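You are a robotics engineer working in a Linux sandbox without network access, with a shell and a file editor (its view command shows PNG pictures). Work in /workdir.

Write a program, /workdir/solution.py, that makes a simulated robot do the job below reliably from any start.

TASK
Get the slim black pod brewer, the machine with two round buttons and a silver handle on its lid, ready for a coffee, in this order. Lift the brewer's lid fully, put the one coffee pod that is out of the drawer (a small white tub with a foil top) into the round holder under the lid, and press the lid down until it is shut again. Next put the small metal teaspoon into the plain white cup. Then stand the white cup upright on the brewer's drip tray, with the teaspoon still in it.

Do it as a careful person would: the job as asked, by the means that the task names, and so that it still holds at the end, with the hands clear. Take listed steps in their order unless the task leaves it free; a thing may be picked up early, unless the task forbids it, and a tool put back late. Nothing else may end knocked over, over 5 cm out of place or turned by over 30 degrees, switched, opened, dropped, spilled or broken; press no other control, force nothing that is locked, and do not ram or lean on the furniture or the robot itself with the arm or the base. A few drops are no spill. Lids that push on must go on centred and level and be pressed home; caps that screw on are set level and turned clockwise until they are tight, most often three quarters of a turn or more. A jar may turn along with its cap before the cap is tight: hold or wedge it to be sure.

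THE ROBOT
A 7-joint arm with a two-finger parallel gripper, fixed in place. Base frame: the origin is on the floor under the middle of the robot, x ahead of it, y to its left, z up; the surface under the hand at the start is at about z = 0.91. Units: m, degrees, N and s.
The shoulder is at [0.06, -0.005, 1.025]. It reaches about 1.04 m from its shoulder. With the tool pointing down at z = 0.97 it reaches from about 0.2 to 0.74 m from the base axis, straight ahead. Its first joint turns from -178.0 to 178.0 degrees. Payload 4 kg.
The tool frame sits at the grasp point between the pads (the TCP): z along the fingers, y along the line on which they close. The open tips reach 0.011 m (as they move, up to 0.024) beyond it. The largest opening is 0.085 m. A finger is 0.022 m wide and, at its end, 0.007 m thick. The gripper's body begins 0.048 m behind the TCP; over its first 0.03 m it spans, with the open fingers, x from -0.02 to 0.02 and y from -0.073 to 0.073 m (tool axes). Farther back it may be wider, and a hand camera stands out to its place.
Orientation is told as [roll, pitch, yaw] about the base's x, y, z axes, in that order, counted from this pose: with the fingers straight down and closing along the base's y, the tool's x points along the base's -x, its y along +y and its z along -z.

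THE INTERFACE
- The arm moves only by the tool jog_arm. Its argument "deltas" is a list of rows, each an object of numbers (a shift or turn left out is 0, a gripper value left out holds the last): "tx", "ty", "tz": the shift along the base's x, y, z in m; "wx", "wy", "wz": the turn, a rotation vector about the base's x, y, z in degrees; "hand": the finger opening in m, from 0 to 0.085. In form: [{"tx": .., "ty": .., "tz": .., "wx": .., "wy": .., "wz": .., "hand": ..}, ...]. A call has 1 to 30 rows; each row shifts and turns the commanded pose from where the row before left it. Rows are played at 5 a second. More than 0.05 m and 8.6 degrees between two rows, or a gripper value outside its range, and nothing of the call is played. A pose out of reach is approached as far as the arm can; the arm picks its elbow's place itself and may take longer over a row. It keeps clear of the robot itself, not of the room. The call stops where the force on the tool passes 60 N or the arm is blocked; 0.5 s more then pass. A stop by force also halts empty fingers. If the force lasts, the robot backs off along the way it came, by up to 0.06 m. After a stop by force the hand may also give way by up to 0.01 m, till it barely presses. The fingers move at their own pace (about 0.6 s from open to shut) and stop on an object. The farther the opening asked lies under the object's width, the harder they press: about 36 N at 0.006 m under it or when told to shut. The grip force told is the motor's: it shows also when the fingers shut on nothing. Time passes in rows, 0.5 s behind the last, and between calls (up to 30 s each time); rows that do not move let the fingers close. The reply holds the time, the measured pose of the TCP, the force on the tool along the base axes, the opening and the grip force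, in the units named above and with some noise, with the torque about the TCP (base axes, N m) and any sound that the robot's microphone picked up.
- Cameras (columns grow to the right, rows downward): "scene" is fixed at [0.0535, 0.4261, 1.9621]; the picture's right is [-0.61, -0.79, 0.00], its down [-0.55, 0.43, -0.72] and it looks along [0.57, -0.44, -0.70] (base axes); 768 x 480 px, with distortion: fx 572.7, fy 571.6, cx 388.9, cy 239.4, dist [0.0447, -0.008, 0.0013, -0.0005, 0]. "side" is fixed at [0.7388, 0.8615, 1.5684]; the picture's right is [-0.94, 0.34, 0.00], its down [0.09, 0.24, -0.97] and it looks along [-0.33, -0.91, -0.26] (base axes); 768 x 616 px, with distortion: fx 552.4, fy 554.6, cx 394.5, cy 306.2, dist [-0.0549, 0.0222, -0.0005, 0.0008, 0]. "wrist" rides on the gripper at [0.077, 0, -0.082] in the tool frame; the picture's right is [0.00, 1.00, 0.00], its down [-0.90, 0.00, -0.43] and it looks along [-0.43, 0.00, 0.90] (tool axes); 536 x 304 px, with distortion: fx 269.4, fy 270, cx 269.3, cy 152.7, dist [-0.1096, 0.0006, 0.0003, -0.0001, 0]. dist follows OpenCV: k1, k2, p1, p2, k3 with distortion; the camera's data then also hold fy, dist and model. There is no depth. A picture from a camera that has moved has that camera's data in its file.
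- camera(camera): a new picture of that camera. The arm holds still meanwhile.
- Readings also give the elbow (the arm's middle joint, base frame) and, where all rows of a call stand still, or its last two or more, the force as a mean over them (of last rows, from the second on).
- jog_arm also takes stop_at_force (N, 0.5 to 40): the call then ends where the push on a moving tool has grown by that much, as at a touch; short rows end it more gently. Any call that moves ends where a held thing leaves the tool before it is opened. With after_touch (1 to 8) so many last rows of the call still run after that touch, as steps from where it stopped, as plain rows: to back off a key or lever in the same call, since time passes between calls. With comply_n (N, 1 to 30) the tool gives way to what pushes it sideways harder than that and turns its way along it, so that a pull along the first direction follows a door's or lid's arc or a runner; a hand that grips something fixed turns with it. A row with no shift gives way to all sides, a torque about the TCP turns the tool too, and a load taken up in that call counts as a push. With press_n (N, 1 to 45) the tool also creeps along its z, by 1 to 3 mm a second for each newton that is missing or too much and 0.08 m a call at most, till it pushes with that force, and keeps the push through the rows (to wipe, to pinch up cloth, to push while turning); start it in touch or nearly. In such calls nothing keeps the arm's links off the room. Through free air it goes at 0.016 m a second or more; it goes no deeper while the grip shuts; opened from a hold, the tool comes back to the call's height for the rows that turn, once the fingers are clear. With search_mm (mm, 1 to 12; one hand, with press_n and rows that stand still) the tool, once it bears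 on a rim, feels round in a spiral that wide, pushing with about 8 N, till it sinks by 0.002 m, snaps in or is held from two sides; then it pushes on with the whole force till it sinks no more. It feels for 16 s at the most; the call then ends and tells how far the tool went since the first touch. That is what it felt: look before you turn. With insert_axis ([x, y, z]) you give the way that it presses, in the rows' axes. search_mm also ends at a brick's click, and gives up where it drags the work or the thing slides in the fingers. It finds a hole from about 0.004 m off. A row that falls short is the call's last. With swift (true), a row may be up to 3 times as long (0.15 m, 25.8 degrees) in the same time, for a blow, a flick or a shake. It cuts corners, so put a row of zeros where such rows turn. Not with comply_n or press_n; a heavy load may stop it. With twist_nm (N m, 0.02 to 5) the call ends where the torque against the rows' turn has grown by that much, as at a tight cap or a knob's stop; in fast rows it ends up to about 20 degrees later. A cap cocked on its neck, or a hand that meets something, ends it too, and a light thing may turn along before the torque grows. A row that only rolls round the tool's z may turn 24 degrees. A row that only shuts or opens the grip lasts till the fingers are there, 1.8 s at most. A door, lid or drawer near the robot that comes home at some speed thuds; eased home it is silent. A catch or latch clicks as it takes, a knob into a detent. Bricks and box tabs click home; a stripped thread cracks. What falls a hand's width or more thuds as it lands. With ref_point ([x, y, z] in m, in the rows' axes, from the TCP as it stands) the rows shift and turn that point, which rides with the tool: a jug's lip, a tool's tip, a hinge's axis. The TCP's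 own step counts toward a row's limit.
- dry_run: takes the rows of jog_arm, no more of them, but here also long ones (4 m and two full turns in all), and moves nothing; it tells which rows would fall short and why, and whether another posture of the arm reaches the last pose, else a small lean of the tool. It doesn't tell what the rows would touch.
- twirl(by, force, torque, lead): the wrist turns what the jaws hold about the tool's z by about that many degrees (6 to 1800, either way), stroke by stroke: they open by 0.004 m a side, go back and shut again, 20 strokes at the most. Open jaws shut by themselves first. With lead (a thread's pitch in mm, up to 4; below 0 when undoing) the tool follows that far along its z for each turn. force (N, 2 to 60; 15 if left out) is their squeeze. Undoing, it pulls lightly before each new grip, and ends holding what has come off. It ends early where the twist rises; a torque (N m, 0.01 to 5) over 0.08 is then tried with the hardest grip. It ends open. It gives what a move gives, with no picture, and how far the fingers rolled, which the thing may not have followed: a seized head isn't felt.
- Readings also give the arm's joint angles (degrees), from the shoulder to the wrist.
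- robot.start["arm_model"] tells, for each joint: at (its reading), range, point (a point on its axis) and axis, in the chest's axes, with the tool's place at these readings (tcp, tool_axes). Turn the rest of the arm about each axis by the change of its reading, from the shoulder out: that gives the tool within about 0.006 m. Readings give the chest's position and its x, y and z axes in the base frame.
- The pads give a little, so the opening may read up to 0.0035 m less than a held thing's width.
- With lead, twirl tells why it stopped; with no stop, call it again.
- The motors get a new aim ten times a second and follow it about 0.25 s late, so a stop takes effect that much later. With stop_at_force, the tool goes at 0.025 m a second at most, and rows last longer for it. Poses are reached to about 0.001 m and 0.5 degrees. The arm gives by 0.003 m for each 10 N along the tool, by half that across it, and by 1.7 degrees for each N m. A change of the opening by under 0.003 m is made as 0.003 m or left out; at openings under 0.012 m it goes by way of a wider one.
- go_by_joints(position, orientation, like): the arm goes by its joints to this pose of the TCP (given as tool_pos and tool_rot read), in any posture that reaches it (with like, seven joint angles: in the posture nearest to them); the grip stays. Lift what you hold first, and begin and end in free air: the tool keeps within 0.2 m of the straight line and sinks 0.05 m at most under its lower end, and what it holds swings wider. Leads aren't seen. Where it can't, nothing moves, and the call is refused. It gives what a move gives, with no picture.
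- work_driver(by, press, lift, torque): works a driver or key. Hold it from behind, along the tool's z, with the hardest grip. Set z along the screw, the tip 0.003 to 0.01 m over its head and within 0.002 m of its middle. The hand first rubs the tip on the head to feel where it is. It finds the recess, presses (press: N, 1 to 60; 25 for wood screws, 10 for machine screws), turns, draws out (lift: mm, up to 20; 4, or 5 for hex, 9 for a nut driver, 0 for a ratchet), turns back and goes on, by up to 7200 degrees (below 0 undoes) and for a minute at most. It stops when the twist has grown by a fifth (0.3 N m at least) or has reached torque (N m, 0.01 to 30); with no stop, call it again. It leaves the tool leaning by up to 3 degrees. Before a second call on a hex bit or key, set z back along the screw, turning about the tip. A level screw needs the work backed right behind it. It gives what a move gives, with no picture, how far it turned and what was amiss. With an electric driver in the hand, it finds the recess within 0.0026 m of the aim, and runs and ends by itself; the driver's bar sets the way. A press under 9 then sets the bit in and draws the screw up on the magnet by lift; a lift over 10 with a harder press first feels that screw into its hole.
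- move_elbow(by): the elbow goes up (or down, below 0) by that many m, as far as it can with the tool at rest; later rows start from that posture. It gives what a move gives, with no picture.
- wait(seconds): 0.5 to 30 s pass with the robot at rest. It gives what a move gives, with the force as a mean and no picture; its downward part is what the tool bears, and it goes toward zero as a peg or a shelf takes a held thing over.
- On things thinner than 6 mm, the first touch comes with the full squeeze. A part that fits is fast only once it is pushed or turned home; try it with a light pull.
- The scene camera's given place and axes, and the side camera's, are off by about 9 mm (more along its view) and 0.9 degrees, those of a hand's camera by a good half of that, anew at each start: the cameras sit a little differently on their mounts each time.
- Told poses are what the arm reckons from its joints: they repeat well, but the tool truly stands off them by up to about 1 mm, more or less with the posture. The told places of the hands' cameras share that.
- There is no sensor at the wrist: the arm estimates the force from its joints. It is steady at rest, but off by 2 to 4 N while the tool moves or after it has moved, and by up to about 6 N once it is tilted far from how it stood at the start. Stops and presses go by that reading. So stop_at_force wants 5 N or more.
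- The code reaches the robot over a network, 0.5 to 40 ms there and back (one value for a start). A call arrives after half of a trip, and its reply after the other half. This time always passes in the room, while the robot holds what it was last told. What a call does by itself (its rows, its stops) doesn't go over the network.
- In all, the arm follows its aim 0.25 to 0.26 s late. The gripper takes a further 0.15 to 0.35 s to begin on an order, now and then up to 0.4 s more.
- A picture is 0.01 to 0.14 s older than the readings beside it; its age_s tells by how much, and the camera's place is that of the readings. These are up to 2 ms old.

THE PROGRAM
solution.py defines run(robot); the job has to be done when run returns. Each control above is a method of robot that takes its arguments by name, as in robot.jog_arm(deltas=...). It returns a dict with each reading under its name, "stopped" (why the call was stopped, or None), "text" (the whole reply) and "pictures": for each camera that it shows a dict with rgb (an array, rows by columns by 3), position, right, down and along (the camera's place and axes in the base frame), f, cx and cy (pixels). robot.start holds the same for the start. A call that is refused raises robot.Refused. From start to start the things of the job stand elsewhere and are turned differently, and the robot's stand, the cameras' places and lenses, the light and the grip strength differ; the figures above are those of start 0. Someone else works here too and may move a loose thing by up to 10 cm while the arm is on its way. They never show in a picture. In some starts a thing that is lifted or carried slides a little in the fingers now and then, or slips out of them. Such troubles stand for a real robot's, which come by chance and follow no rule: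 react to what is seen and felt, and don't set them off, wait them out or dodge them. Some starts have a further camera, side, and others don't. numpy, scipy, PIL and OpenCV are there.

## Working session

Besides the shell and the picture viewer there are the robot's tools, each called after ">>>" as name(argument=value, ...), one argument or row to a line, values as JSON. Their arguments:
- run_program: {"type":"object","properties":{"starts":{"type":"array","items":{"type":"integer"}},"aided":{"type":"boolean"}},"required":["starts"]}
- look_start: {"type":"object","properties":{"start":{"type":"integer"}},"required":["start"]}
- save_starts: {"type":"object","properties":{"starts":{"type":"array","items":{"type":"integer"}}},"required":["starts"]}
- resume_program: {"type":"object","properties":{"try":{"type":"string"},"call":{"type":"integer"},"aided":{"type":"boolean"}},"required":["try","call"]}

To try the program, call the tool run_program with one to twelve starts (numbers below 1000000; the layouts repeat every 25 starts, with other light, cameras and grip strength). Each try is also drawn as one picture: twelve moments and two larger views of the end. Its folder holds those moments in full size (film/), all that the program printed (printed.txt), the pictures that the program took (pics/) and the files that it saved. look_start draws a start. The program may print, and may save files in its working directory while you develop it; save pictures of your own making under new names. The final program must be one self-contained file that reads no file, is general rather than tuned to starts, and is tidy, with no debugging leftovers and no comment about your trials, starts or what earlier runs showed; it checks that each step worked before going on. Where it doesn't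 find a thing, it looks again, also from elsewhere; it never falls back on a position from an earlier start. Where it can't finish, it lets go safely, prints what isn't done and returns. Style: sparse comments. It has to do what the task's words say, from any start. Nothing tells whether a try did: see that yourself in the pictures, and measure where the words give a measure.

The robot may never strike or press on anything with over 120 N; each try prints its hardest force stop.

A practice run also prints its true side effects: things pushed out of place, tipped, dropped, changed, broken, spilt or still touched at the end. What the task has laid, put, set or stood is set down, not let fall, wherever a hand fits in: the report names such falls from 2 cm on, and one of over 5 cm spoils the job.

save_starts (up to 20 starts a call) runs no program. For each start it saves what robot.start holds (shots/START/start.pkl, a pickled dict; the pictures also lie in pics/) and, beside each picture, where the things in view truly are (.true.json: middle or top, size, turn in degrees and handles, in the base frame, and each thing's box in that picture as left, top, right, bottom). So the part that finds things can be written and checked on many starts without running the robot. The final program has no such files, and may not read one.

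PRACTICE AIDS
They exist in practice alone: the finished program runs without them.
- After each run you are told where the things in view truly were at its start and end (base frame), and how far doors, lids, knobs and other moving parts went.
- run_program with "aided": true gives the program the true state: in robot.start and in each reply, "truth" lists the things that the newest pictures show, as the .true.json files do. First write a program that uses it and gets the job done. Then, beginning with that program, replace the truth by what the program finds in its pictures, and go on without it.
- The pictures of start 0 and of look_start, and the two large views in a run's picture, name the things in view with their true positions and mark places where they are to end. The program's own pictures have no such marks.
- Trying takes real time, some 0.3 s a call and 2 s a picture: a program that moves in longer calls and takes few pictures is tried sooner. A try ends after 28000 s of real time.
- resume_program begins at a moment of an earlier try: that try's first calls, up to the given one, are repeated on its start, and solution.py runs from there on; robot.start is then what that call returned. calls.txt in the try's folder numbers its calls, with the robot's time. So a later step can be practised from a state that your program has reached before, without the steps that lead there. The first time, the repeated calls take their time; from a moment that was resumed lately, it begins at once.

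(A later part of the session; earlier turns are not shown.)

```bash
cd /workdir; sed -n 1,330p src/c_job.py
```

```text
# Places in the brewer's frame from which the hand looks: x, y, z, azimuth, pitch.
FROM_AFAR = [(0.24, 0.03, 0.34, 15, 22), (0.21, 0.07, 0.35, 28, 25), (0.19, 0.02, 0.37, 10, 32),
             (0.16, 0.11, 0.37, 42, 30), (0.24, 0.0, 0.33, 0, 15)]
AT_SHUT_LID = [(0.18, 0.0, 0.31, 5, 25), (0.2, 0.04, 0.255, 15, 10)]
AT_HOLDER = [(0.19, 0.0, 0.36, 5, 10), (0.16, 0.03, 0.36, 20, 18)]
AT_TUBS = [(0.25, 0.11, 0.15, 5, 15), (0.235, 0.02, 0.125, 0, 12), (0.2, 0.14, 0.2, 5, 28),
           (0.1, 0.16, 0.19, 0, 35), (0.33, 0.03, 0.2, 10, 40), (0.35, 0.1, 0.12, 10, 30)]
AT_SPOON = [(0.2, 0.12, 0.19, 0, 30), (0.1, 0.15, 0.18, 0, 35), (0.24, 0.03, 0.15, 5, 25), (0.33, 0.03, 0.2, 10, 40)]
AT_TRAY = [(0.235, 0.02, 0.125, 0, 12), (0.175, -0.01, 0.165, 0, 25), (0.17, 0.05, 0.165, 25, 25),
           (0.14, 0.11, 0.15, 50, 25)]
# The same for looking down into the cup, from the middle of its mouth.
INTO_CUP = [(0.055, 0, 0.105, 5, 28), (0.06, 0.02, 0.115, 15, 33), (0.07, -0.02, 0.12, -5, 25)]
SURFACES = [(0, STAND), (TRAY[2], (0, 0.13, -0.06, 0.06)), (-STAND_HEIGHT, (0.215, 0.4, -0.15, 0.2))]
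CUP_SPOT, CUP_ASIDE = (0.15, 0.135), (0.172, 0.01)
SPOON_SPOT = (0.015, 0.14, 0)
TRIES = 8

Grip = namedtuple("Grip", "tight loose pitches rise reaches")
GRIPS = {POD: Grip(0.037, 0.05, (11, 8, 22, 34), 0.0045, ((0.07, 0.008), (0.062, 0.013))),
         CUP: Grip(0.068, OPEN, (5, 14), -0.025, ((OPEN, 0.003),))}
SPOON_OUTLINE = np.array([(-x, y * side, 0.002) for side in (-1, 1) for x, y in (
    (0, 0.004), (0.02, 0.014), (0.05, 0.004), (0.08, 0.004), (0.11, 0.004), (SPOON_LENGTH, 0.004))])
# The tool's poses on its way to a thing and as it grips, the thing's frame then, and the finger openings.
Grasp = namedtuple("Grasp", "cost fetch tool frame outline wide tight loose")
Plan = namedtuple("Plan", "cost grasp carry place")


def apart(a, b):
    """How far two sightings of a tub differ."""
    return max(np.linalg.norm(a.top - b.top - (a.axis - b.axis) * d) for d in (0, a.shape.height / 2))


def tub_grasps(brewer, tub):
    shape, grip, lying = tub.shape, GRIPS[tub.shape], abs(tub.axis[2]) < 0.7
    outline = np.vstack([arc(0, shape.shoulder, 0, 360, 10)[0], arc(-shape.height * UP, shape.foot, 0, 360, 8)[0]])
    axes = axes_along(tub.axis, UP if lying else brewer.R[:, 0])
    for azimuth, pitch, camera_up, (wide, back) in product(
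            (5, 13, -3, 22, -12, 35, -25, 55, 80), grip.pitches, (True, False)[:1 + lying], grip.reaches):
        frame = Pose(tub.top, axes @ turn(UP * np.radians(azimuth)))
        R = frame.R @ hand(0, pitch, camera_up)
        tool = Pose(tub.top + grip.rise * tub.axis - back * R[:, 2], R)
        yield Grasp(0.004 * abs(azimuth - 5) + 0.01 * abs(pitch - grip.pitches[0]) + 60 * back,
                    [shifted(tool, -0.065 * R[:, 2]), tool], tool, frame, outline, wide, grip.tight, grip.loose)


def tub_plans(brewer, place, above, grasp):
    """Ways to bring a tub, upright, this far above the place for its top."""
    frame = grasp.frame
    low = brewer.local(frame.p + grasp.outline @ frame.R.T)[:, 2].min()
    lift = 0.09 - low if frame.R[2, 2] < 0.7 else 0.005 if low > 0.008 else TRAY[2] + 0.008 - low
    lifted = shifted(frame, lift * UP)
    for heading, out in product((5, 25, 50), (0, max(0.17 - brewer.local(frame.p)[0], 0.02))):
        upright = brewer.R @ turn(UP * np.radians(heading))
        over = Pose(brewer.at(place + above * UP), upright)
        way = [lifted, shifted(lifted, out * brewer.R[:, 0]), shifted(over, (0.17 - place[0]) * brewer.R[:, 0]),
               over, Pose(brewer.at(place + min(above, 0.018) * UP), upright)]
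        way = [carried(grasp.tool, frame, pose) for pose in way]
        yield Plan(0.004 * heading + out, grasp, way[:4], way[4:])


def spoon_grasps(spoon):
    """Grasps on the handle; skewed fingers turn the spoon into line as they shut."""
    for pitch, camera_up, hold, skew in product((71, 62, 80, 90, 102, 115), (False, True),
                                                (0.029, 0.02, 0.04, 0.055, 0.08), (0, -20, 20, -40, 40)):
        along, spot = level(azimuth_of(spoon.along) + skew), spoon.end + hold * spoon.along
        R = hand(azimuth_of(along), pitch, camera_up)
        corner = 0.023 * R[:, 2] - 0.008 * R[:, 0] * np.sign(R[2, 0])
        tool = Pose(spot - corner, R)
        yield Grasp(0.01 * abs(pitch - 71) + 0.3 * camera_up + 15 * abs(hold - 0.029) + 0.02 * abs(skew),
                    [shifted(tool, 0.04 * along - 0.075 * R[:, 2]), shifted(tool, 0.012 * UP)], tool,
                    Pose(spot + (SPOON_LENGTH - hold) * along, axes_along(UP, along)), SPOON_OUTLINE,
                    0.034 + 0.0003 * abs(skew), 0.0, 0.025)


def spoon_plans(brewer, cup, grasp):
    """Ways to stand the spoon in the cup, bowl first."""
    tool, frame = grasp.tool, grasp.frame
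    high = shifted(tool, UP * (cup.top[2] + 0.025 - frame.p[2]) + 0.015 * brewer.R[:, 1])
    for heading, beside in product((110, 125, 90, 60, 30), ((-0.05, -0.015, 0.06), (-0.04, 0.02, 0.07))):
        tipped = brewer.R @ turn(UP * np.radians(heading)) @ turn([0, np.radians(63), 0])
        way = [carried(tool, frame, Pose(cup.top + rise * UP + out * level(brewer.facing + heading), tipped))
               for rise, out in ((0.02, 0), (0.03 - CUP.height, 0.012), (0.011 - CUP.height, 0.015))]
        yield Plan(0.003 * abs(heading - 110) + 5 * beside[1] + 0.1, grasp,
                   [shifted(tool, 0.025 * UP), high, Pose(cup.top + brewer.R @ beside, tool.R), way[0]], way[1:])


def relaying_plans(brewer, grasp):
    """Ways to lay the spoon down where there is room to take it by the end of its handle."""
    for heading in (90, 45, 0, 135, 180):
        along = level(brewer.facing + heading)
        laid = Pose(brewer.at(SPOON_SPOT) + along * SPOON_LENGTH / 2, axes_along(UP, along))
        laid = carried(grasp.tool, grasp.frame, laid)
        lifted = Pose(np.append(grasp.tool.p[:2], max(grasp.tool.p[2], laid.p[2]) + 0.022), grasp.tool.R)
        yield Plan(0.3 * np.linalg.norm(turn_of(laid.R @ lifted.R.T)), grasp,
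                   [lifted, shifted(laid, 0.022 * UP)], [shifted(laid, 0.01 * UP)])


class Job:
    def __init__(self, robot):
        self.robot, self.arm = robot, Arm(robot)
        self.troubles = (Failed, robot.Refused)
        self.mount = np.zeros(6)
        self.brewer = self.cup = self.under_way = self.missed_spoon = None
        self.lid_angles, self.lid_force = [0], 8
        self.holder, self.spoon_in_cup = "empty", False

    def fixtures(self):
        lid = [solid for angle in self.lid_angles for solid in self.brewer.lid_solids(angle)]
        return [self.brewer.box(*ranges) for ranges in KEEP_OUT] + self.brewer.body() + lid

    def cup_solids(self):
        if not self.cup:
            return []
        return [tub_solid(self.cup)] + [cylinder(self.cup.top + 0.017 * UP, 0.05, 0.034)] * self.spoon_in_cup

    def obstacles(self):
        return self.fixtures() + (self.cup_solids() or [self.brewer.box(*STAND, 0, 0.125)])

    def reach(self, way):
        self.arm.reach(way, self.obstacles())

    def stand_at(self, x, y, z, azimuth, pitch):
        pose = Pose(self.brewer.at(x, y, z), self.brewer.hand(azimuth, pitch))
        if gaps([pose], hand_balls(OPEN), self.fixtures() + self.cup_solids()).min() < 0.012:
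            raise Failed("there is no room for the hand")
        self.reach([pose])

    def shot(self):
        return View(self.robot.camera(camera="wrist")["pictures"]["wrist"]), self.arm.pose, self.arm.opening

    def look(self):
        view, tool, opening = self.shot()
        return view.remounted(self.mount).without(*finger_shapes(tool, opening))

    def visits(self, places):
        """Stops with the hand open at each of these places that it can get to."""
        for place in places:
            try:
                self.stand_at(*place)
            except self.troubles:
                continue
            self.arm.grip(OPEN)
            yield place

    def looks_from(self, places):
        return (self.look() for _ in self.visits(places))

    def pairs_from(self, places):
        views = []
        for view in self.looks_from(places):
            views.append(view)
            if views[1:]:
                yield views[-2:]

    def uncovered(self, view, cup=True):
        """The view without what the brewer's head and the cup hide of the stand."""
        hiding = [self.brewer.box(0.01, 0.12, -0.055, 0.055, 0.178, 0.285, 0.055)]
        if cup and self.cup:
            hiding.append(tub_solid(self.cup, 0.003))
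        return view.without(*map(cylinder_shape, hiding))

    def overviews(self):
        """Pictures from the fixed cameras; then more with the hand raised, and from the hand as it turns about."""
        fixed = [name for name in ("scene", "side") if name in self.robot.start["pictures"]]
        for name in fixed:
            yield View(self.robot.camera(camera=name)["pictures"][name])
        azimuth = azimuth_of(self.arm.pose.p)
        self.arm.follow(Pose(0.36 * level(azimuth) + 1.33 * UP, self.arm.pose.R), step=0.04)
        for name in fixed:
            yield View(self.robot.camera(camera=name)["pictures"][name])
        below = [cylinder((0, 0, 0), 2, 2)]
        for heading in azimuth + np.array([25, 50, 0, -30]):
            self.arm.reach([Pose(0.4 * level(heading) + 1.4 * UP, hand(heading + 180, 25))], below)
            yield self.look()

    def find_brewer(self):
        """Finds the brewer, and from close pictures of it and of the fingers how the hand camera sits."""
        self.brewer = next(filter(None, (spot_brewer(view, STAND_TOP) for view in self.overviews())), None)
        if not self.brewer:
            raise Failed("it is not in sight")
        x, _, z = self.brewer.local(self.arm.pose.p)
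        if x < 0.12 and z < 0.2:
            self.arm.follow(shifted(self.arm.pose, self.brewer.R @ [0.12 - x, 0.05, 0.21 - z]), step=0.04)
        for _ in self.visits(FROM_AFAR):
            shots = [self.shot()]
            self.arm.grip(0)
            shots.append(self.shot())
            mount = pad_shift(shots)
            seen = spot_brewer(shots[0][0].remounted(mount), STAND_TOP)
            if seen:
                break
        else:
            raise Failed("the hand camera does not show it")
        self.mount, self.brewer = calibrate(shots, mount, seen)
        for place in AT_SHUT_LID:
            self.stand_at(*place)
            shots.append(self.shot())
        self.mount, self.brewer = calibrate(shots, self.mount, self.brewer)
        return brewer_fit(self.brewer, shots[2][0].remounted(self.mount)) > 0.4

    def see_lid(self, angle):
        """Finds the brewer anew with its lid at about this angle; returns the view, or None if the lid is elsewhere."""
        for view in self.looks_from(AT_HOLDER if angle else AT_SHUT_LID):
            fit, brewer = track_brewer(Brewer(self.brewer.origin, self.brewer.facing, angle), view)
            if fit > 0.4:
                self.brewer, self.lid_angles = brewer, [brewer.lid]
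                return view
        return None

    def lid_is_up(self, slack=2.5):
        view = self.see_lid(LID_OPEN)
        if not view:
            self.lid_angles = LID_ANYWHERE
            self.see_lid(0)
            return False
        inside = view.at(self.brewer.at(HOLDER + grid(*[np.linspace(-0.018, 0.018, 9)] * 2, [0])))
        self.holder = ("loaded" if seated_fit(view, self.brewer) > 0.52
                       else "askew" if (inside > 0.4).mean() > 0.2 else "empty")
        return self.brewer.lid > LID_OPEN - slack

    def pod_is_in(self):
        self.lid_is_up()
        return self.holder == "loaded"

    def lid_is_shut(self):
        if not self.see_lid(0):
            self.lid_angles = LID_ANYWHERE
            self.see_lid(LID_OPEN)
            return False
        return self.brewer.lid < 1.5

    def spoon_is_in(self):
        self.find_cup()
        places, least = [(*(self.brewer.local(self.cup.top) + place[:3]), *place[3:]) for place in INTO_CUP], 0.016
        if self.cup_is_hemmed_in():
            places, least = AT_TRAY, 0.002
        self.spoon_in_cup = self.cup.axis[2] > 0.99 and any(
            cup_contents(self.uncovered(view, cup=False), self.cup) > least for view in self.looks_from(places))
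        return self.spoon_in_cup

    def cup_is_near(self, x, y, within=0.025):
        place = self.brewer.ground(np.array(x), np.array(y)) + CUP.height * UP
        return self.cup.axis[2] > 0.99 and np.linalg.norm(self.cup.top - place) < within

    def cup_is_hemmed_in(self):
        x, y, _ = self.brewer.local(self.cup.top)
        return x < 0.16 and y < 0.085

    def cup_is_set(self):
        return self.spoon_is_in() and self.cup_is_near(*TRAY[:2], 0.012)

    def spot(self, views, shape, like=None):
        """The tub of this shape that the views show best, with its fit; resting like an earlier sighting, if given."""
        step = 0.007
        x, y = grid(np.arange(-0.12, 0.32, step), np.arange(-0.14, 0.185, step)).T
        ground = self.brewer.ground(x, y)[(x > 0.02) | (abs(y) > 0.075)]
        views = [self.uncovered(view, shape is POD) for view in views]
        if like:
            return spot_tub(views, tubs_on(shape, ground, like.axis[None]), step, like)
        upright = spot_tub(views, tubs_on(shape, ground, UP[None]), step)
        if upright[0] > (0.85 if shape is POD else 0.7):
            return upright
        tumbled = spot_tub(views, tubs_on(shape, ground, tumbled_axes(shape)), step)
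        return tumbled if tumbled[0] > upright[0] + 0.04 else upright

    def notice_cup(self, views):
        fit, cup = self.spot(views, CUP)
        if fit > 0.55:
            self.cup = cup
        return fit > 0.55

    def find_cup(self):
        if not any(self.notice_cup(views) for views in self.pairs_from(AT_TUBS)):
            raise Failed("the cup is not in sight")

    def find_pod(self):
        pod, cup_seen = None, False
        for views in self.pairs_from(AT_TUBS):
            cup_seen = cup_seen or self.notice_cup(views)
            fit, seen = self.spot(views, POD)
            pod = seen if fit > 0.55 else pod
            if pod and cup_seen:
                break
        if not pod:
            raise Failed("the pod is not in sight")
        return pod

    def find_spoon(self):
        for k, views in enumerate(self.pairs_from(AT_SPOON)):
            views = [self.uncovered(view) for view in views]
            for height, ranges in SURFACES[:k + 1]:
                fit, spoon = spot_spoon(views, self.brewer, height, ranges)
                if fit > 0.75:
                    return spoon
        raise Failed("the teaspoon is not in sight")

    def see_again(self, tub):
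        """The tub as a new picture shows it; a faint likeness will do where it was seen before."""
        view = self.look()
        if tub.shape is POD:
            self.notice_cup([view])
        fit, seen = self.spot([view], tub.shape, tub)
        if fit < (0.22 if apart(tub, seen) < 0.012 else 0.5):
            raise Failed(f"the {tub.shape.name} is no longer where it was seen")
        return seen

    def confirm_spoon(self, spoon):
        """Steel can look dark from above, so a spoon that is missed here and then found in the same place counts."""
        x, y, z = self.brewer.local(spoon.end + spoon.along * (SPOON_LENGTH / 2 + SPOON_BALANCE))
        fit = spot_spoon([self.uncovered(self.look())], self.brewer, z, (x - 0.01, x + 0.01, y - 0.01, y + 0.01),
                         [round(azimuth_of(spoon.along @ self.brewer.R))])[0]
        if fit < 0.4 and not (self.missed_spoon and np.linalg.norm(self.missed_spoon.end - spoon.end) < 0.01):
            self.missed_spoon = spoon
            raise Failed("the teaspoon is no longer where it was seen")

    def choose(self, grasps, plans_for, solids):
        """The plan that best keeps its distance from the solids and suits the arm."""
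        def strain(gap):
            return 40 * np.maximum(0.015 - gap, 0).sum() if gap.min() > 0.001 else np.inf

        def awkwardness(way):
            return 0.3 * self.arm.linkage.posture(sampled(way), self.arm.joints, solids)[0]

        best = (np.inf, None)
        for grasp in sorted(grasps, key=first):
            if grasp.cost > best[0]:
                break
            fetch_gap = gaps(sampled(grasp.fetch), hand_balls(grasp.wide), solids).min(1)
            if grasp.cost + strain(fetch_gap) >= best[0] or grasp.cost + awkwardness(grasp.fetch) >= best[0]:
                continue
```

```bash
cd /workdir; sed -n '331,$p' src/c_job.py
```

```text
            load = (grasp.frame.p + grasp.outline @ grasp.frame.R.T - grasp.tool.p) @ grasp.tool.R
            load, tight = np.column_stack([load, np.zeros(len(load))]), hand_balls(grasp.tight + 0.006)
            touching = np.maximum(0.004 - gaps([grasp.tool], load, solids), 0)
            for plan in plans_for(grasp):
                gap = np.min([fetch_gap, (gaps(sampled(plan.carry), load, solids) + touching).min(1),
                              gaps(sampled(plan.carry + plan.place), tight, solids).min(1)], 0)
                cost = grasp.cost + plan.cost + strain(gap)
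                if cost < best[0]:
                    best = min(best, (cost + awkwardness(grasp.fetch + plan.carry + plan.place), plan), key=first)
        if not best[1]:
            raise HemmedIn("the hand cannot get at it")
        return best[1]

    def approach(self, grasps, plans_for, others):
        plan = self.choose(grasps, plans_for, self.fixtures() + others)
        self.arm.grip(plan.grasp.wide)
        self.reach(plan.grasp.fetch + plan.carry + plan.place)
        return plan

    def close_in(self, plan):
        self.under_way = plan
        self.arm.follow(plan.grasp.fetch[1], step=0.015)

    def grip(self, plan):
        self.arm.grip(plan.grasp.tight)
        if not self.arm.holds():
            raise Failed("the fingers shut on nothing")
        return plan

    def take_tub(self, tub, place, above, *others):
        """Goes to a tub, planning anew until it and the cup are as last seen, and grips it; returns the plan."""
        for _ in range(5):
            plan = self.approach(tub_grasps(self.brewer, tub), partial(tub_plans, self.brewer, place, above),
                                 self.cup_solids() if tub.shape is POD else list(others))
            before, cup = tub, self.cup
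            tub = self.see_again(tub)
            if apart(before, tub) < 0.003 and (cup is self.cup or cup and apart(cup, self.cup) < 0.006):
                break
        else:
            raise Failed("it does not keep still")
        self.close_in(plan)
        if apart(tub, self.see_again(tub)) > 0.009:
            raise Failed("it has moved")
        return self.grip(plan)

    def take_spoon(self, plans_for):
        spoon = self.find_spoon()
        plan = self.approach(spoon_grasps(spoon), plans_for, self.cup_solids())
        self.confirm_spoon(spoon)
        self.close_in(plan)
        self.arm.feel(shifted(plan.grasp.tool, -0.008 * UP))
        self.arm.jog([shifted(self.arm.pose, 0.001 * UP)], 0.002)
        return self.grip(plan)

    def carry(self, *way, step=0.02):
        self.arm.follow(*way, step=step)
        if not self.arm.holds():
            raise Failed("it slipped out of the fingers")

    def let_go(self, put_back=True):
        """Sets what the hand still holds back where it was taken, opens the hand and backs it away."""
        if not self.under_way:
            return
        plan, self.under_way = self.under_way, None
        if put_back and self.arm.holds():
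            way = sampled(plan.carry + plan.place)
            here = np.argmin([np.linalg.norm(pose.p - self.arm.pose.p) for pose in way])
            self.arm.jog(way[here::-1], 0.025)
            self.arm.feel(shifted(plan.grasp.tool, -0.008 * UP))
        self.arm.grip(plan.grasp.loose)
        self.arm.jog([shifted(self.arm.pose, -0.08 * self.arm.pose.R[:, 2])], 0.025)

    def set_down(self, plan, drop):
        self.carry(*plan.carry, *plan.place)
        self.arm.feel(shifted(plan.place[-1], -(drop + 0.008) * UP))
        self.let_go(put_back=False)

    def move_cup(self, x, y, *others):
        place = self.brewer.local(self.brewer.ground(np.array(x), np.array(y))) + CUP.height * UP
        above = TRAY[2] + CUP.height + 0.008 - place[2]
        plan = self.take_tub(self.cup, place, above, *others)
        self.cup = None
        self.set_down(plan, min(above, 0.018))

    def relay_spoon(self):
        """Lays the spoon where it is easy to take; the cup is set aside if it is in the way."""
        plans_for = partial(relaying_plans, self.brewer)
        try:
            plan = self.take_spoon(plans_for)
        except HemmedIn:
            self.move_cup(*CUP_ASIDE)
            self.find_cup()
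            plan = self.take_spoon(plans_for)
        self.set_down(plan, 0.01)

    def lift_lid(self):
        R = self.brewer.hand(15, 0)
        way = [Pose(self.brewer.on_lid([0.139, 0, -0.028], angle) - R @ [0.011, 0, 0.024], R)
               for angle in np.linspace(0, LID_OPEN + 1.5, 21)]
        under = shifted(way[0], -0.012 * UP)
        way = [shifted(under, -0.04 * R[:, 2]), under, *way, shifted(way[-1], -0.09 * R[:, 2])]
        self.arm.grip(0)
        self.reach(way)
        self.lid_angles = LID_ANYWHERE
        self.arm.follow(*way[1:], step=0.02)

    def take_pod(self):
        """Takes the pod; the cup is moved first if it is in the way."""
        for last in (False, True):
            pod = self.find_pod()
            try:
                return self.take_tub(pod, HOLDER + 0.009 * UP, 0.05)
            except HemmedIn:
                spot = CUP_SPOT if self.brewer.local(pod.top)[1] < 0.06 else CUP_ASIDE
                if last or not self.cup or self.cup_is_near(*spot):
                    raise
                self.move_cup(*spot, tub_solid(pod))

    def load_pod(self):
        if min(self.lid_angles) < LID_OPEN - 4:
            self.lift_lid()
        elif self.holder == "askew":
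            self.tap_pod()
        else:
            plan = self.take_pod()
            self.carry(*plan.carry)
            self.arm.feel(shifted(plan.place[-1], -0.028 * UP))
            if plan.place[-1].p[2] - self.arm.pose.p[2] < 0.014:
                raise Failed("it does not go into the holder")
            self.arm.grip(plan.grasp.loose)
            self.arm.jog([shifted(self.arm.pose, 0.025 * UP)], 0.025)
            self.let_go()

    def tap_pod(self):
        R = self.brewer.hand(5, 35)
        way = [Pose(self.brewer.at(HOLDER + height * UP) - 0.024 * R[:, 2], R) for height in (0.06, 0.04, 0.006)]
        self.arm.grip(0)
        self.reach(way)
        self.arm.follow(way[1])
        self.arm.feel(way[2])
        self.arm.follow(way[0])

    def shut_lid(self):
        """Pulls the lid over by its handle from the side, then presses it home from the front."""
        brewer = self.brewer
        self.arm.grip(0)
        if max(self.lid_angles) > 35:
            R = brewer.hand(80, 5)
            hook = [Pose(brewer.on_lid([0.151, 0, -0.02 + gap], angle) - 0.009 * brewer.R[:, 0] - 0.018 * R[:, 2], R)
                    for angle, gap in [(LID_OPEN, 0.012)] + [(angle, 0) for angle in range(75, 29, -5)]]
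            way = [shifted(hook[0], -0.08 * R[:, 2]), *hook, shifted(hook[-1], 0.04 * UP)]
            self.reach(way)
            self.lid_angles = LID_ANYWHERE
            self.arm.follow(*way[1:], step=0.02)
            self.lid_angles = (0, 15, 30)
        R = brewer.hand(20, 20)
        way = [Pose(brewer.on_lid([0.143, 0, -0.02], angle) + R @ [0.011, 0, -0.024], R)
               for angle in (45, 35, 25, 15, 7, -4)]
        away = shifted(way[-2], 0.01 * UP - 0.03 * R[:, 2])
        self.reach(way + [away])
        self.arm.follow(*way[1:-1], step=0.015)
        self.arm.feel(way[-1], self.lid_force)
        self.arm.jog([away], 0.025)
        self.lid_angles, self.lid_force = (0, 10), min(1.7 * self.lid_force, 40)

    def take_spoon_for_cup(self):
        self.find_cup()
        if not self.cup_is_near(*CUP_SPOT):
            self.move_cup(*CUP_SPOT)
            self.find_cup()
        return self.take_spoon(partial(spoon_plans, self.brewer, self.cup))

    def put_spoon(self):
        try:
            plan = self.take_spoon_for_cup()
        except HemmedIn:
            self.relay_spoon()
            plan = self.take_spoon_for_cup()
        self.carry(*plan.carry[:3])
        before, self.cup = self.cup, self.see_again(self.cup)
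        if apart(before, self.cup) > 0.012:
            raise Failed("the cup has moved")
        correction = (self.cup.top - before.top) * [1, 1, 0]
        self.carry(*[shifted(pose, correction) for pose in plan.carry[3:] + plan.place], step=0.015)
        self.arm.grip(plan.grasp.loose)
        self.arm.follow(shifted(self.arm.pose, 0.02 * UP - 0.04 * self.arm.pose.R[:, 2]))
        self.under_way, self.spoon_in_cup = None, True

    def set_cup(self):
        if not (self.spoon_in_cup or self.achieve(self.put_spoon, self.spoon_is_in)):
            raise Failed("the teaspoon is not in the cup")
        if not self.cup:
            self.find_cup()
        self.move_cup(*TRAY[:2])

    def attempt(self, action):
        try:
            return action()
        except self.troubles as trouble:
            print(f"{action.__name__.replace('_', ' ')}: {trouble}")
            self.let_go()
            return False

    def achieve(self, action, check):
        for _ in range(TRIES):
            done = self.attempt(action)
            if self.attempt(check) if check else done:
                return True
        return False

    def work(self):
        steps = [("find the brewer", self.find_brewer, None),
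                 ("lift the lid", self.lift_lid, self.lid_is_up),
                 ("put the pod into the holder", self.load_pod, self.pod_is_in),
                 ("shut the lid", self.shut_lid, self.lid_is_shut),
                 ("put the teaspoon into the cup", self.put_spoon, self.spoon_is_in),
                 ("stand the cup on the drip tray", self.set_cup, self.cup_is_set)]
        while steps and self.achieve(*steps[0][1:]):
            steps.pop(0)
        print("Not done: " + ", ".join(step[0] for step in steps) if steps else "The brewer is ready.")


def run(robot):
    Job(robot).work()
```

```bash
cd /workdir; cat src/d_log.py src/e_hook.py build.sh dev/lg.sh; ls; ls -d */ | head -30; dev/lg.sh '021_*' | head -150
```

```text
# ---- dev logging
import json as _json, sys as _sys, time as _time, functools as _ft
_run = run
def run(robot):
    np.set_printoptions(suppress=True, linewidth=200)
    log = open('log.txt', 'w'); S = []; known = {}; last = {}; T0 = _time.process_time()
    def P(*a): print(*a, file=log, flush=True)
    job = Job(robot)
    def tb():
        t = known.get('pod brewer'); return Brewer([*t['centre'][:2], 1.005], t['yaw'] - 90) if t else job.brewer
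    def note(r):
        for t in r.get('truth', []): known[t['name']] = t
    def changes():
        for n in ('dark roast pod', 'teaspoon', 'coffee cup', 'pod brewer', 'brewer lid'):
            t = known.get(n)
            if not t: continue
            s = t['now'] if n == 'brewer lid' else (t['centre'], t['yaw'], t['tilt'])
            if last.get(n) != s:
                last[n] = s
                P('        *', n, *([s] if n in ('brewer lid', 'pod brewer') else [tb().local(np.array(t['centre'])).round(3), round((t['yaw'] - tb().facing + 180) % 360 - 180), t['tilt']]))
    note(robot.start); changes()
    class R:
        start = robot.start; Refused = robot.Refused
        def camera(s, camera):
            r = robot.camera(camera=camera); note(r); changes(); a = job.arm
            S.append(dict(cam=camera, tag=_sys._getframe(3).f_code.co_name, w=a.opening, p=a.pose.p.tolist(), R=a.pose.R.tolist(), mount=list(job.mount), truth={n: t for n, t in known.items() if n in ('dark roast pod', 'teaspoon', 'coffee cup', 'pod brewer', 'brewer lid')}))
            P('    pic', len(S) - 1, camera); return r
        def __getattr__(s, n):
            def f(**k):
                r = getattr(robot, n)(**k); b = tb()
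                P('    %s %s %.1f' % (_sys._getframe(2).f_code.co_name, n[:3], r['time_s']), b.local(np.array(r['tool_pos'])).round(3) if b else '', 'w %.4f' % r['grip_width'], 'F', np.round(r['force']), 'q', np.round(r['joint angles']), (r['stopped'] or '')[:60], r.get('heard', '') or ''); note(r); changes()
                return r
            return f
    job.robot = job.arm.robot = R()
    def show(x):
        b = tb()
        if isinstance(x, Tub): return '%s(%s %s)' % (x.shape.name, b.local(x.top - x.axis * x.shape.height / 2).round(3), (x.axis @ b.R).round(2))
        if isinstance(x, Spoon): return 'spoon(%s %.0f)' % (b.local(x.end + x.along * .0675).round(3), azimuth_of(x.along @ b.R) - 90)
        if isinstance(x, Brewer): return 'brewer(%s %.1f lid %.1f)' % ((b.local(x.origin) * 1000).round(1) if b else x.origin, (x.facing - (b.facing if b else 0) + 180) % 360 - 180, x.lid)
        if isinstance(x, Plan): z = x.grasp.tool.R[:, 2] @ b.R; return 'plan(%.2f az %.0f pitch %.0f)' % (x.cost + x.grasp.cost, azimuth_of(-z), np.degrees(np.arcsin(-z[2])))
        if isinstance(x, tuple): return ' '.join(map(show, x))
        if isinstance(x, (float, np.floating)): return '%.3g' % x
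        if isinstance(x, np.ndarray): return str((x * 1000).round(1))
        return str(x)[:30]
    def wrap(f, name, top=False):
        @_ft.wraps(f)
        def g(*a, **k):
            if top: P(name, 'cpu %.0f' % (_time.process_time() - T0))
            try: r = f(*a, **k)
            except Exception as e: P('  !!', name, repr(e)[:150]); raise
            if r is not None: P('  =', name, show(r))
            return r
        return g
    G = globals(); saved = {n: G[n] for n in ('spot_brewer', 'calibrate', 'track_brewer', 'spot_tub', 'spot_spoon', 'seated_fit', 'cup_contents')}
    for n, f in saved.items(): G[n] = wrap(f, n)
    for n in ('find_brewer', 'lift_lid', 'load_pod', 'shut_lid', 'put_spoon', 'set_cup', 'lid_is_up', 'pod_is_in', 'lid_is_shut', 'spoon_is_in', 'cup_is_set', 'tap_pod', 'move_cup', 'relay_spoon'): setattr(job, n, wrap(getattr(job, n), n, True))
    for n in ('choose', 'stand_at'): setattr(job, n, wrap(getattr(job, n), n))
    try: G.get('hook', lambda job: None)(job); job.work()
    finally:
        G.update(saved); P('end cpu %.0f' % (_time.process_time() - T0)); _json.dump(S, open('shots.json', 'w'))
import os as _os, re as _re
def hook(job):
    m = _re.search(r'start(\d+)', _os.getcwd())
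    k = int(m[1]) // 25 % 100 if m else 0
    job.achieve(job.find_brewer, None); B = job.brewer
    def spoon_to(x, y, a, aside=False):
        job.find_cup()
        if aside: job.move_cup(*CUP_ASIDE); job.find_cup()
        def plans(g):
            along = level(B.facing + a); laid = carried(g.tool, g.frame, Pose(B.at(x, y, 0) + along * .0675, axes_along(UP, along)))
            yield Plan(0, g, [shifted(g.tool, .022 * UP), shifted(laid, .022 * UP)], [shifted(laid, .01 * UP)])
        job.set_down(job.take_spoon(plans), .01)
        if aside: job.find_cup(); job.move_cup(.145, .135)
    def spoon_drop(n, f=1.):
        p = job.take_spoon_for_cup(); w = [p.grasp.tool] + p.carry
        job.carry(*w[1:n], between(w[n - 1:n + 1], .002, 1)[int(f * (len(between(w[n - 1:n + 1], .002, 1)) - 1))]); job.arm.grip(.012); job.let_go()
    def pod_to(x, y):
        pl = B.local(B.ground(np.array(x), np.array(y))) + POD.height * UP
        job.set_down(job.take_tub(job.find_pod(), pl, .008 + max(0, .0165 + POD.height - pl[2])), .018)
    def pod_drop(x, y, z, roll=0, pitch=0):
        p = job.take_pod(); g = p.grasp
        R = B.R @ turn([np.radians(roll), 0, 0]) @ turn([0, np.radians(pitch), 0])
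        job.carry(*p.carry[:2], carried(g.tool, g.frame, Pose(B.at(.17, y, .13), R)), carried(g.tool, g.frame, Pose(B.at(x, y, z), R))); job.let_go(False)
    def cup_to(x, y): job.find_cup(); job.move_cup(x, y)
    def cup_drop(x, y, z=.024):
        job.achieve(job.put_spoon, job.spoon_is_in)
        p = job.take_tub(job.cup, TRAY + CUP.height * UP, .008); g = p.grasp; job.cup = None
        job.carry(*p.carry[:3], carried(g.tool, g.frame, Pose(B.at(x, y, z + CUP.height), g.frame.R))); job.let_go(False)
    SP, PD = [(job.put_spoon, job.spoon_is_in), (job.set_cup, job.cup_is_set)], [(job.lift_lid, job.lid_is_up), (job.load_pod, job.pod_is_in)]
    def pod_away(): job.achieve(*PD[0]); job.achieve(*PD[1]); job.achieve(job.shut_lid, job.lid_is_shut)
    def up(): job.achieve(*PD[0])
    C = {40: (lambda: spoon_to(-.08, .135, 72), SP[:1]), 41: (lambda: spoon_to(-.05, .15, 90), SP[:1]), 42: (lambda: spoon_to(.082, .135, 90, True), SP[:1]),
         43: (lambda: spoon_drop(2, .2), SP[:1]), 44: (lambda: spoon_drop(2, .6), SP[:1]), 45: (lambda: spoon_drop(3), SP[:1]), 46: (lambda: spoon_drop(4, .5), SP[:1]),
         47: (lambda: spoon_to(-.06, .146, 86), SP[:1]),
         50: (lambda: (up(), pod_to(.03, -.028)), PD[1:]), 51: (lambda: (up(), pod_to(.03, .028)), PD[1:]), 52: (lambda: (up(), pod_drop(.17, .01, .04, 85)), PD[1:]),
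         53: (lambda: (up(), pod_drop(.17, 0, .14)), PD[1:]), 54: (lambda: (up(), pod_drop(.16, 0, .22)), PD[1:]), 55: (lambda: (up(), pod_drop(.1, 0, .08, 70)), PD[1:]),
         56: (lambda: (up(), pod_drop(.13, 0, .066)), PD[1:]),
         60: (lambda: cup_to(.088, .113), PD + [(job.shut_lid, job.lid_is_shut)] + SP), 61: (lambda: cup_to(.175, .06), PD + [(job.shut_lid, job.lid_is_shut)] + SP),
         62: (lambda: cup_to(.06, .145), SP[:1]), 63: (lambda: (pod_away(), cup_drop(.135, 0)), SP[1:]), 64: (lambda: (pod_away(), cup_drop(.17, .0)), SP[1:]),
         65: (lambda: (pod_away(), cup_drop(.11, .0)), SP[1:])}
    if k in C:
        C[k][0](); print('--- set up', k); job.cup = None if k < 63 else job.cup
        job.work = lambda: print([job.achieve(*s) for s in C[k][1]])
#!/bin/sh
cd /workdir/src; python - "$@" <<'P'
import sys
parts=[open(f).read().strip('\n') for f in ['a_core.py','b_vision.py','c_job.py']+sys.argv[1:]]
open('../solution.py','w').write('\n\n\n'.join(parts)+'\n')
P
python -m pyflakes ../solution.py 2>/dev/null; python -c "import sys;sys.path.insert(0,'/workdir');import solution"
#!/bin/sh
# short log
for r in "$@"; do for d in /workdir/runs/$r; do echo "== $(basename $d)"; python - $d <<'P'
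import sys,re
L=open(sys.argv[1]+'/log.txt').read().split('\n');out=[];pend={}
L=L[next((i for i,l in enumerate(L) if '= find_brewer' in l),0)+1:]
for l in L:
    m=re.match(r'\s+\* (.*?) ([\[\(\-\d].*)',l)
    if m: pend[m[1].split()[-1]]=re.sub(r'\s+',' ',m[2]);continue
    if re.search(r' (jog|go_) |pic|stand_at|spot_tub|track_|seated|^end',l):
        if re.search(r' (jog|go_) .*q \[.*\] +[a-zA-Z]',l) and not l.strip().startswith('feel'): out.append('STOP:'+l.split(']')[-1][:50])
        continue
    if pend and not l.startswith('  ='): out.append('*'+str(pend).replace("'",''));pend={}
    out.append(re.sub(r' cpu \d+|\s*= |spot_|choose ','',re.sub(r'\s+',' ',l)))
out.append('*'+str(pend).replace("'",''))
print(' | '.join(x for x in out if x))
P
done; done
build.sh
dev
pics
runs
shots
solution.py
src
src_old
start0
v
dev/
pics/
runs/
shots/
src/
src_old/
start0/
v/
== 021_start1250
lift_lid | *{lid: 80.0} | lid_is_up | lid_is_up True | plan(0.61 az 5 pitch 8) | *{pod: [ 0.029 -0.028 0.038] 20 0, lid: 79.9, cup: [0.151 0.142 0.048] 9 0} | load_pod | plan(0.67 az 13 pitch 11) | plan(0.59 az 5 pitch 11) | *{cup: [0.163 0.153 0.048] 35 0, pod: [0.064 0.001 0.224] 13 0, lid: 79.8} | pod_is_in | lid_is_up | lid_is_up True | pod_is_in True | *{}
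== 021_start1276
lift_lid | *{lid: 80.0} | lid_is_up | lid_is_up True |  !! HemmedIn('the hand cannot get at it') | *{}
== 021_start1302
lift_lid | *{pod: [ 0.09 -0. 0.038] 0 0, teaspoon: [0.015 0.135 0.002] 0 0, lid: 80.0} | lid_is_up | lid_is_up True | plan(0.58 az 5 pitch 11) | *{pod: [0.166 0.035 0.051] 0 83, lid: 79.9} | *{}
== 021_start1325
lift_lid | *{pod: [0.089 0. 0.038] 0 0, brewer: ([0.679, 0.135, 1.131], -135.0, 0), lid: 80.0} | lid_is_up | lid_is_up True | plan(0.58 az 5 pitch 11) | STOP:  thud | *{pod: [0.193 0.018 0.022] 50 0} | load_pod | plan(0.50 az 5 pitch 11) | *{pod: [0.064 0. 0.224] 46 0, lid: 79.9} | pod_is_in | lid_is_up | lid_is_up True | pod_is_in True | *{}
== 021_start1351
lift_lid | *{pod: [ 0.09 -0.001 0.038] 0 0, lid: 80.0} | lid_is_up | lid_is_up True | plan(0.58 az 6 pitch 11) | STOP:  thud | STOP:  thud | *{pod: [ 0.264 -0.049 -0.06 ] -134 178} | load_pod |  !! load_pod Failed('the pod is not in sight') | pod_is_in | lid_is_up | lid_is_up True | pod_is_in False | load_pod |  !! load_pod Failed('the pod is not in sight') | pod_is_in | lid_is_up | lid_is_up True | pod_is_in False | load_pod |  !! load_pod Failed('the pod is not in sight') | pod_is_in | lid_is_up | lid_is_up True | pod_is_in False | load_pod |  !! load_pod Failed('the pod is not in sight') | pod_is_in | lid_is_up | lid_is_up True | pod_is_in False | load_pod |  !! load_pod Failed('the pod is not in sight') | pod_is_in | lid_is_up | lid_is_up True | pod_is_in False | load_pod |  !! load_pod Failed('the pod is not in sight') | pod_is_in | lid_is_up | lid_is_up True | pod_is_in False | load_pod |  !! load_pod Failed('the pod is not in sight') | pod_is_in | lid_is_up | lid_is_up True | pod_is_in False | load_pod |  !! load_pod Failed('the pod is not in sight') | pod_is_in | lid_is_up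 | lid_is_up True | pod_is_in False | *{}
== 021_start1377
lift_lid | *{pod: [0.09 0.001 0.038] 0 0, teaspoon: [0.015 0.135 0.002] 0 0, lid: 80.0} | lid_is_up | lid_is_up True | plan(0.58 az 6 pitch 11) | *{pod: [ 0.031 -0.004 0.038] -2 0} | *{}
== 021_start1400
lift_lid | *{lid: 80.0} | lid_is_up | lid_is_up True | plan(0.58 az 5 pitch 11) | *{pod: [ 0.125 -0.002 0.038] 0 0} | load_pod | plan(0.54 az 5 pitch 11) | *{pod: [0.065 0. 0.224] 4 0, lid: 79.9} | pod_is_in | lid_is_up | lid_is_up True | pod_is_in True | *{}
```

```bash
cd /workdir; sed -n '/= find_brewer/,$p' runs/021_start1250/log.txt | cut -c1-170 | sed -n 8,90p; cat runs/021_start1302/printed.txt | tail -12;  sed -n '/= find_brewer/,$p' runs/021_start1276/log.txt | cut -c1-170 | tail -20
```

```text
    visits jog 25.4 [0.189 0.001 0.36 ] w 0.0852 F [-7. -1. -6.] q [ 64.  30.   5.  55.  78. 100. -86.]  
    pic 5 wrist
  = track_brewer 0.655 brewer([-1.2  0.2  1.7] 0.4 lid 79.3)
  = seated_fit -0.0634
  = lid_is_up True
    follow jog 27.5 [0.249 0.112 0.152] w 0.0852 F [-7.  0. -5.] q [  72.   25.   -0.   98.   66.  100. -128.]  
    pic 6 wrist
    follow jog 29.5 [0.234 0.022 0.127] w 0.0852 F [-9.  0. -5.] q [  68.   40.    3.   79.   68.  100. -122.]  
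    pic 7 wrist
  = spot_tub 0.753 cup([0.146 0.135 0.049] [0. 0. 1.])
  = spot_tub 0.886 pod([0.09  0.    0.039] [0. 0. 1.])
  = choose plan(0.61 az 5 pitch 8)
    approach jog 32.1 [0.234 0.022 0.127] w 0.0701 F [-9.  0. -5.] q [  68.   40.    4.   79.   68.  100. -122.]  
    follow jog 33.2 [0.161 0.007 0.077] w 0.0701 F [-9. -1. -5.] q [  63.   42.    6.   91.   76.   88. -133.]  
    pic 8 wrist
  = spot_tub 0.154 cup([ 0.093 -0.114 -0.036] [0. 0. 1.])
  = spot_tub 0.28 cup([0.064 0.184 0.036] [ 0.99 -0.09  0.09])
  = spot_tub 0.88 pod([ 0.091 -0.     0.039] [0. 0. 1.])
    follow jog 36.3 [0.098 0.    0.066] w 0.0701 F [-8. -0. -5.] q [  57.   42.    8.   93.   80.   81. -134.]  
    pic 9 wrist
  = spot_tub 0.124 cup([-0.107  0.188  0.049] [0. 0. 1.])
  = spot_tub 0.396 cup([-0.131  0.14   0.036] [-0.14 -0.99  0.09])
  = spot_tub 0.787 pod([ 0.091 -0.     0.038] [0. 0. 1.])
    grip jog 39.2 [0.099 0.001 0.066] w 0.0415 F [-8. -0. -5.] q [  57.   42.    8.   93.   80.   81. -134.]  
    follow jog 42.7 [ 0.037 -0.024  0.074] w 0.0415 F [ -8.  -1. -10.] q [  48.   35.   10.  109.  109.   62. -148.]  
        * dark roast pod [ 0.029 -0.028  0.046] 20 1
        * brewer lid 79.9
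    feel jog 45.0 [ 0.037 -0.024  0.066] w 0.0415 F [-8. -2. -6.] q [  48.   35.   10.  109.  109.   62. -148.] stopped in row 9: the force on the tool changed by as much
        * dark roast pod [ 0.029 -0.028  0.038] 20 0
    let_go jog 46.1 [ 0.037 -0.024  0.066] w 0.0504 F [-8. -1. -6.] q [  48.   35.   10.  109.  109.   62. -148.]  
    let_go jog 47.6 [0.108 0.01  0.077] w 0.0504 F [-7. -3. -6.] q [  55.   31.    6.  115.  101.   69. -147.]  
        * coffee cup [0.151 0.142 0.048] 9 0
load_pod cpu 6
    follow jog 50.0 [0.249 0.111 0.151] w 0.0504 F [-7.  0. -4.] q [  72.   25.   -1.   97.   65.  100. -127.]  
        * coffee cup [0.163 0.153 0.048] 35 0
    visits jog 51.3 [0.247 0.111 0.152] w 0.0852 F [-7.  0. -4.] q [  72.   25.   -1.   97.   65.  100. -127.]  
    pic 10 wrist
    follow jog 53.2 [0.235 0.021 0.126] w 0.0852 F [-7. -1. -4.] q [  68.   40.    3.   79.   68.  100. -123.]  
    pic 11 wrist
  = spot_tub 0.611 cup([0.164 0.154 0.049] [0. 0. 1.])
  = spot_tub 0.405 cup([0.155 0.153 0.049] [ 0.  0. -1.])
  = spot_tub 0.868 pod([ 0.029 -0.027  0.04 ] [0. 0. 1.])
  = choose plan(0.67 az 13 pitch 11)
    approach jog 58.2 [0.235 0.023 0.127] w 0.0703 F [-6. -1. -4.] q [  68.   40.    3.   79.   68.  100. -123.]  
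    follow jog 59.8 [ 0.098 -0.011  0.08 ] w 0.0703 F [-7. -1. -5.] q [  55.   36.    6.   98.   85.   74. -133.]  
        * dark roast pod [ 0.074 -0.001  0.038] 16 0
    pic 12 wrist
  = spot_tub 0.0227 cup([-0.031  0.183  0.049] [0. 0. 1.])
  = spot_tub 0.196 cup([0.016 0.188 0.036] [ 0.96 -0.27  0.09])
  = spot_tub 0.805 pod([ 0.074 -0.     0.039] [0. 0. 1.])
  = choose plan(0.59 az 5 pitch 11)
    follow jog 64.4 [0.144 0.006 0.079] w 0.0703 F [-8.  1. -4.] q [  60.   40.    6.   91.   76.   85. -130.]  
    pic 13 wrist
  = spot_tub 0.164 cup([ 0.096 -0.115 -0.036] [0. 0. 1.])
  = spot_tub 0.444 cup([-0.126  0.131  0.042] [-0.04 -1.    0.09])
  = spot_tub 0.887 pod([ 0.074 -0.     0.039] [0. 0. 1.])
    follow jog 67.7 [0.082 0.    0.067] w 0.0703 F [-7.  0. -5.] q [  54.   41.    8.   92.   79.   78. -132.]  
    pic 14 wrist
  = spot_tub 0.109 cup([-0.112  0.191  0.049] [0. 0. 1.])
  = spot_tub 0.204 cup([0.02  0.186 0.035] [0.97 0.21 0.09])
  = spot_tub 0.761 pod([ 0.073 -0.     0.038] [0. 0. 1.])
    grip jog 70.7 [0.082 0.    0.067] w 0.0424 F [-7.  1. -5.] q [  54.   41.    8.   92.   80.   78. -132.]  
        * dark roast pod [0.074 0.    0.038] 16 0
    follow jog 76.2 [0.071 0.003 0.318] w 0.0424 F [-8.  0. -5.] q [ 53.  26.   9.  67.  76.  84. -92.]  
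        * dark roast pod [0.063 0.002 0.289] 16 0
    feel jog 82.3 [0.073 0.001 0.267] w 0.0424 F [-6. -0. -4.] q [  54.   28.    9.   74.   76.   83. -101.] stopped in row 28: the force on the tool changed by as much  
        * dark roast pod [0.065 0.    0.238] 16 0
        * brewer lid 79.8
    load_pod jog 83.7 [0.073 0.001 0.267] w 0.0499 F [-7. -0. -4.] q [  54.   28.    9.   74.   76.   83. -101.]  
        * dark roast pod [0.064 0.001 0.224] 13 0
    load_pod jog 84.5 [0.073 0.001 0.292] w 0.0499 F [-7.  0. -5.] q [ 54.  27.   9.  71.  76.  84. -97.]  
    let_go jog 85.8 [0.152 0.008 0.307] w 0.0499 F [-7.  0. -6.] q [ 62.  28.   8.  67.  75.  94. -95.]  
pod_is_in cpu 16
lid_is_up cpu 16
    follow jog 86.7 [0.189 0.002 0.361] w 0.0499 F [-6.  1. -6.] q [ 65.  30.   8.  54.  77. 100. -85.]  
    visits jog 87.8 [0.189 0.002 0.361] w 0.0848 F [-6.  1. -6.] q [ 65.  30.   8.  54.  77. 100. -85.]  
    pic 15 wrist
  = track_brewer 0.647 brewer([-1.5  0.7  2.1] 0.1 lid 79.0)
  = seated_fit 0.705
  = lid_is_up True
  = pod_is_in True
end cpu 16
  File "solution.py", line 1449, in <lambda>
    50: (lambda: (up(), pod_to(.03, -.028)), PD[1:]), 51: (lambda: (up(), pod_to(.03, .028)), PD[1:]), 52: (lambda: (up(), pod_drop(.17, .01, .04, 85)), PD[1:]),
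                                                                                                                           ~~~~~~~~^^^^^^^^^^^^^^^^^^^
  File "solution.py", line 1437, in pod_drop
    job.carry(*p.carry[:2], carried(g.tool, g.frame, Pose(B.at(.17, y, .13), R)), carried(g.tool, g.frame, Pose(B.at(x, y, z), R))); job.let_go(False)
    ~~~~~~~~~^^^^^^^^^^^^^^^^^^^^^^^^^^^^^^^^^^^^^^^^^^^^^^^^^^^^^^^^^^^^^^^^^^^^^^^^^^^^^^^^^^^^^^^^^^^^^^^^^^^^^^^^^^^^^^^^^^^^^^
  File "solution.py", line 1182, in carry
    self.arm.follow(*way, step=step)
    ~~~~~~~~~~~~~~~^^^^^^^^^^^^^^^^^
  File "solution.py", line 393, in follow
    raise Failed(self.state["stopped"] or "the arm fell short")
<run_path>.Failed: the arm fell short
    reach go_ 25.1 [ 0.215 -0.033  0.419] w 0.0000 F [-0.  0. -2.] q [ 55.  18. -21.  62.  88. 106. -90.]  
    reach go_ 26.8 [ 0.193 -0.04   0.359] w 0.0000 F [-1.  2. -0.] q [ 64.  22.   0.  68.  80. 104. -92.]  
    follow jog 27.7 [ 0.189 -0.     0.36 ] w 0.0000 F [0. 3. 0.] q [ 65.  16.  -1.  76.  79. 104. -94.]  
    visits jog 29.2 [0.189 0.    0.361] w 0.0852 F [ 0.  3. -0.] q [ 65.  16.  -1.  75.  79. 105. -94.]  
    pic 5 wrist
  = track_brewer 0.658 brewer([-0.5 -0.5  1.9] 0.8 lid 79.4)
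  = seated_fit -0.0556
  = lid_is_up True
    reach go_ 31.5 [0.223 0.046 0.262] w 0.0852 F [-1.  2.  0.] q [  50.    9.  -26.   97.   72.  102. -111.]  
    reach go_ 33.8 [0.248 0.113 0.152] w 0.0852 F [2. 2. 2.] q [  48.   20.  -41.  112.   63.  114. -142.]  
    pic 6 wrist
    reach jog 34.8 [0.243 0.084 0.18 ] w 0.0852 F [-1.  2.  0.] q [  52.   18.  -32.  106.   66.  112. -133.]  
    reach go_ 37.0 [0.299 0.045 0.151] w 0.0852 F [-1.  2.  0.] q [  75.   22.   -4.   95.   57.  104. -129.]  
    reach go_ 39.0 [0.268 0.023 0.105] w 0.0852 F [1. 1. 0.] q [  91.   34.   25.   99.   55.   92. -130.]  
    follow jog 39.9 [0.234 0.022 0.127] w 0.0852 F [0. 4. 0.] q [  88.   30.   26.  100.   58.   90. -128.]  
    pic 7 wrist
  = spot_tub 0.758 cup([0.146 0.134 0.048] [0. 0. 1.])
  = spot_tub 0.878 pod([ 0.092 -0.001  0.039] [0. 0. 1.])
  !! choose HemmedIn('the hand cannot get at it')
end cpu 4
```

```bash
cd /workdir; ./build.sh d_log.py; cat dev/summ.py; ls runs | tail -3
```

```text
import sys,glob,re
for d in sorted(glob.glob(f'/workdir/runs/{sys.argv[1]}_*'),key=lambda x:int(x.split('start')[1])):
    L=open(d+'/log.txt').read().split('\n');out=[];last={}
    for l in L:
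        m=re.match(r'\s+\* (.*?) ([\[\(\-\d].*)',l)
        if m:last[m[1]]=m[2]
        if re.match(r'(find_brewer|lift_lid|load_pod|shut_lid|put_spoon|set_cup|tap_pod)',l):out.append(l.split()[0].split('_')[0])
        if '!!' in l:out.append('<'+l.strip()[3:].replace('Failed','')[:60]+'>')
        if 'cup_contents' in l:out.append(l.split()[-1])
    t=[l for l in L if ' jog ' in l or ' go_ ' in l][-1].split()[2]
    print(d.split('/')[-1],t,' '.join(out));print('      ',{k[-5:]:v for k,v in last.items() if k!='pod brewer'})
021_start1351
021_start1377
021_start1400
```

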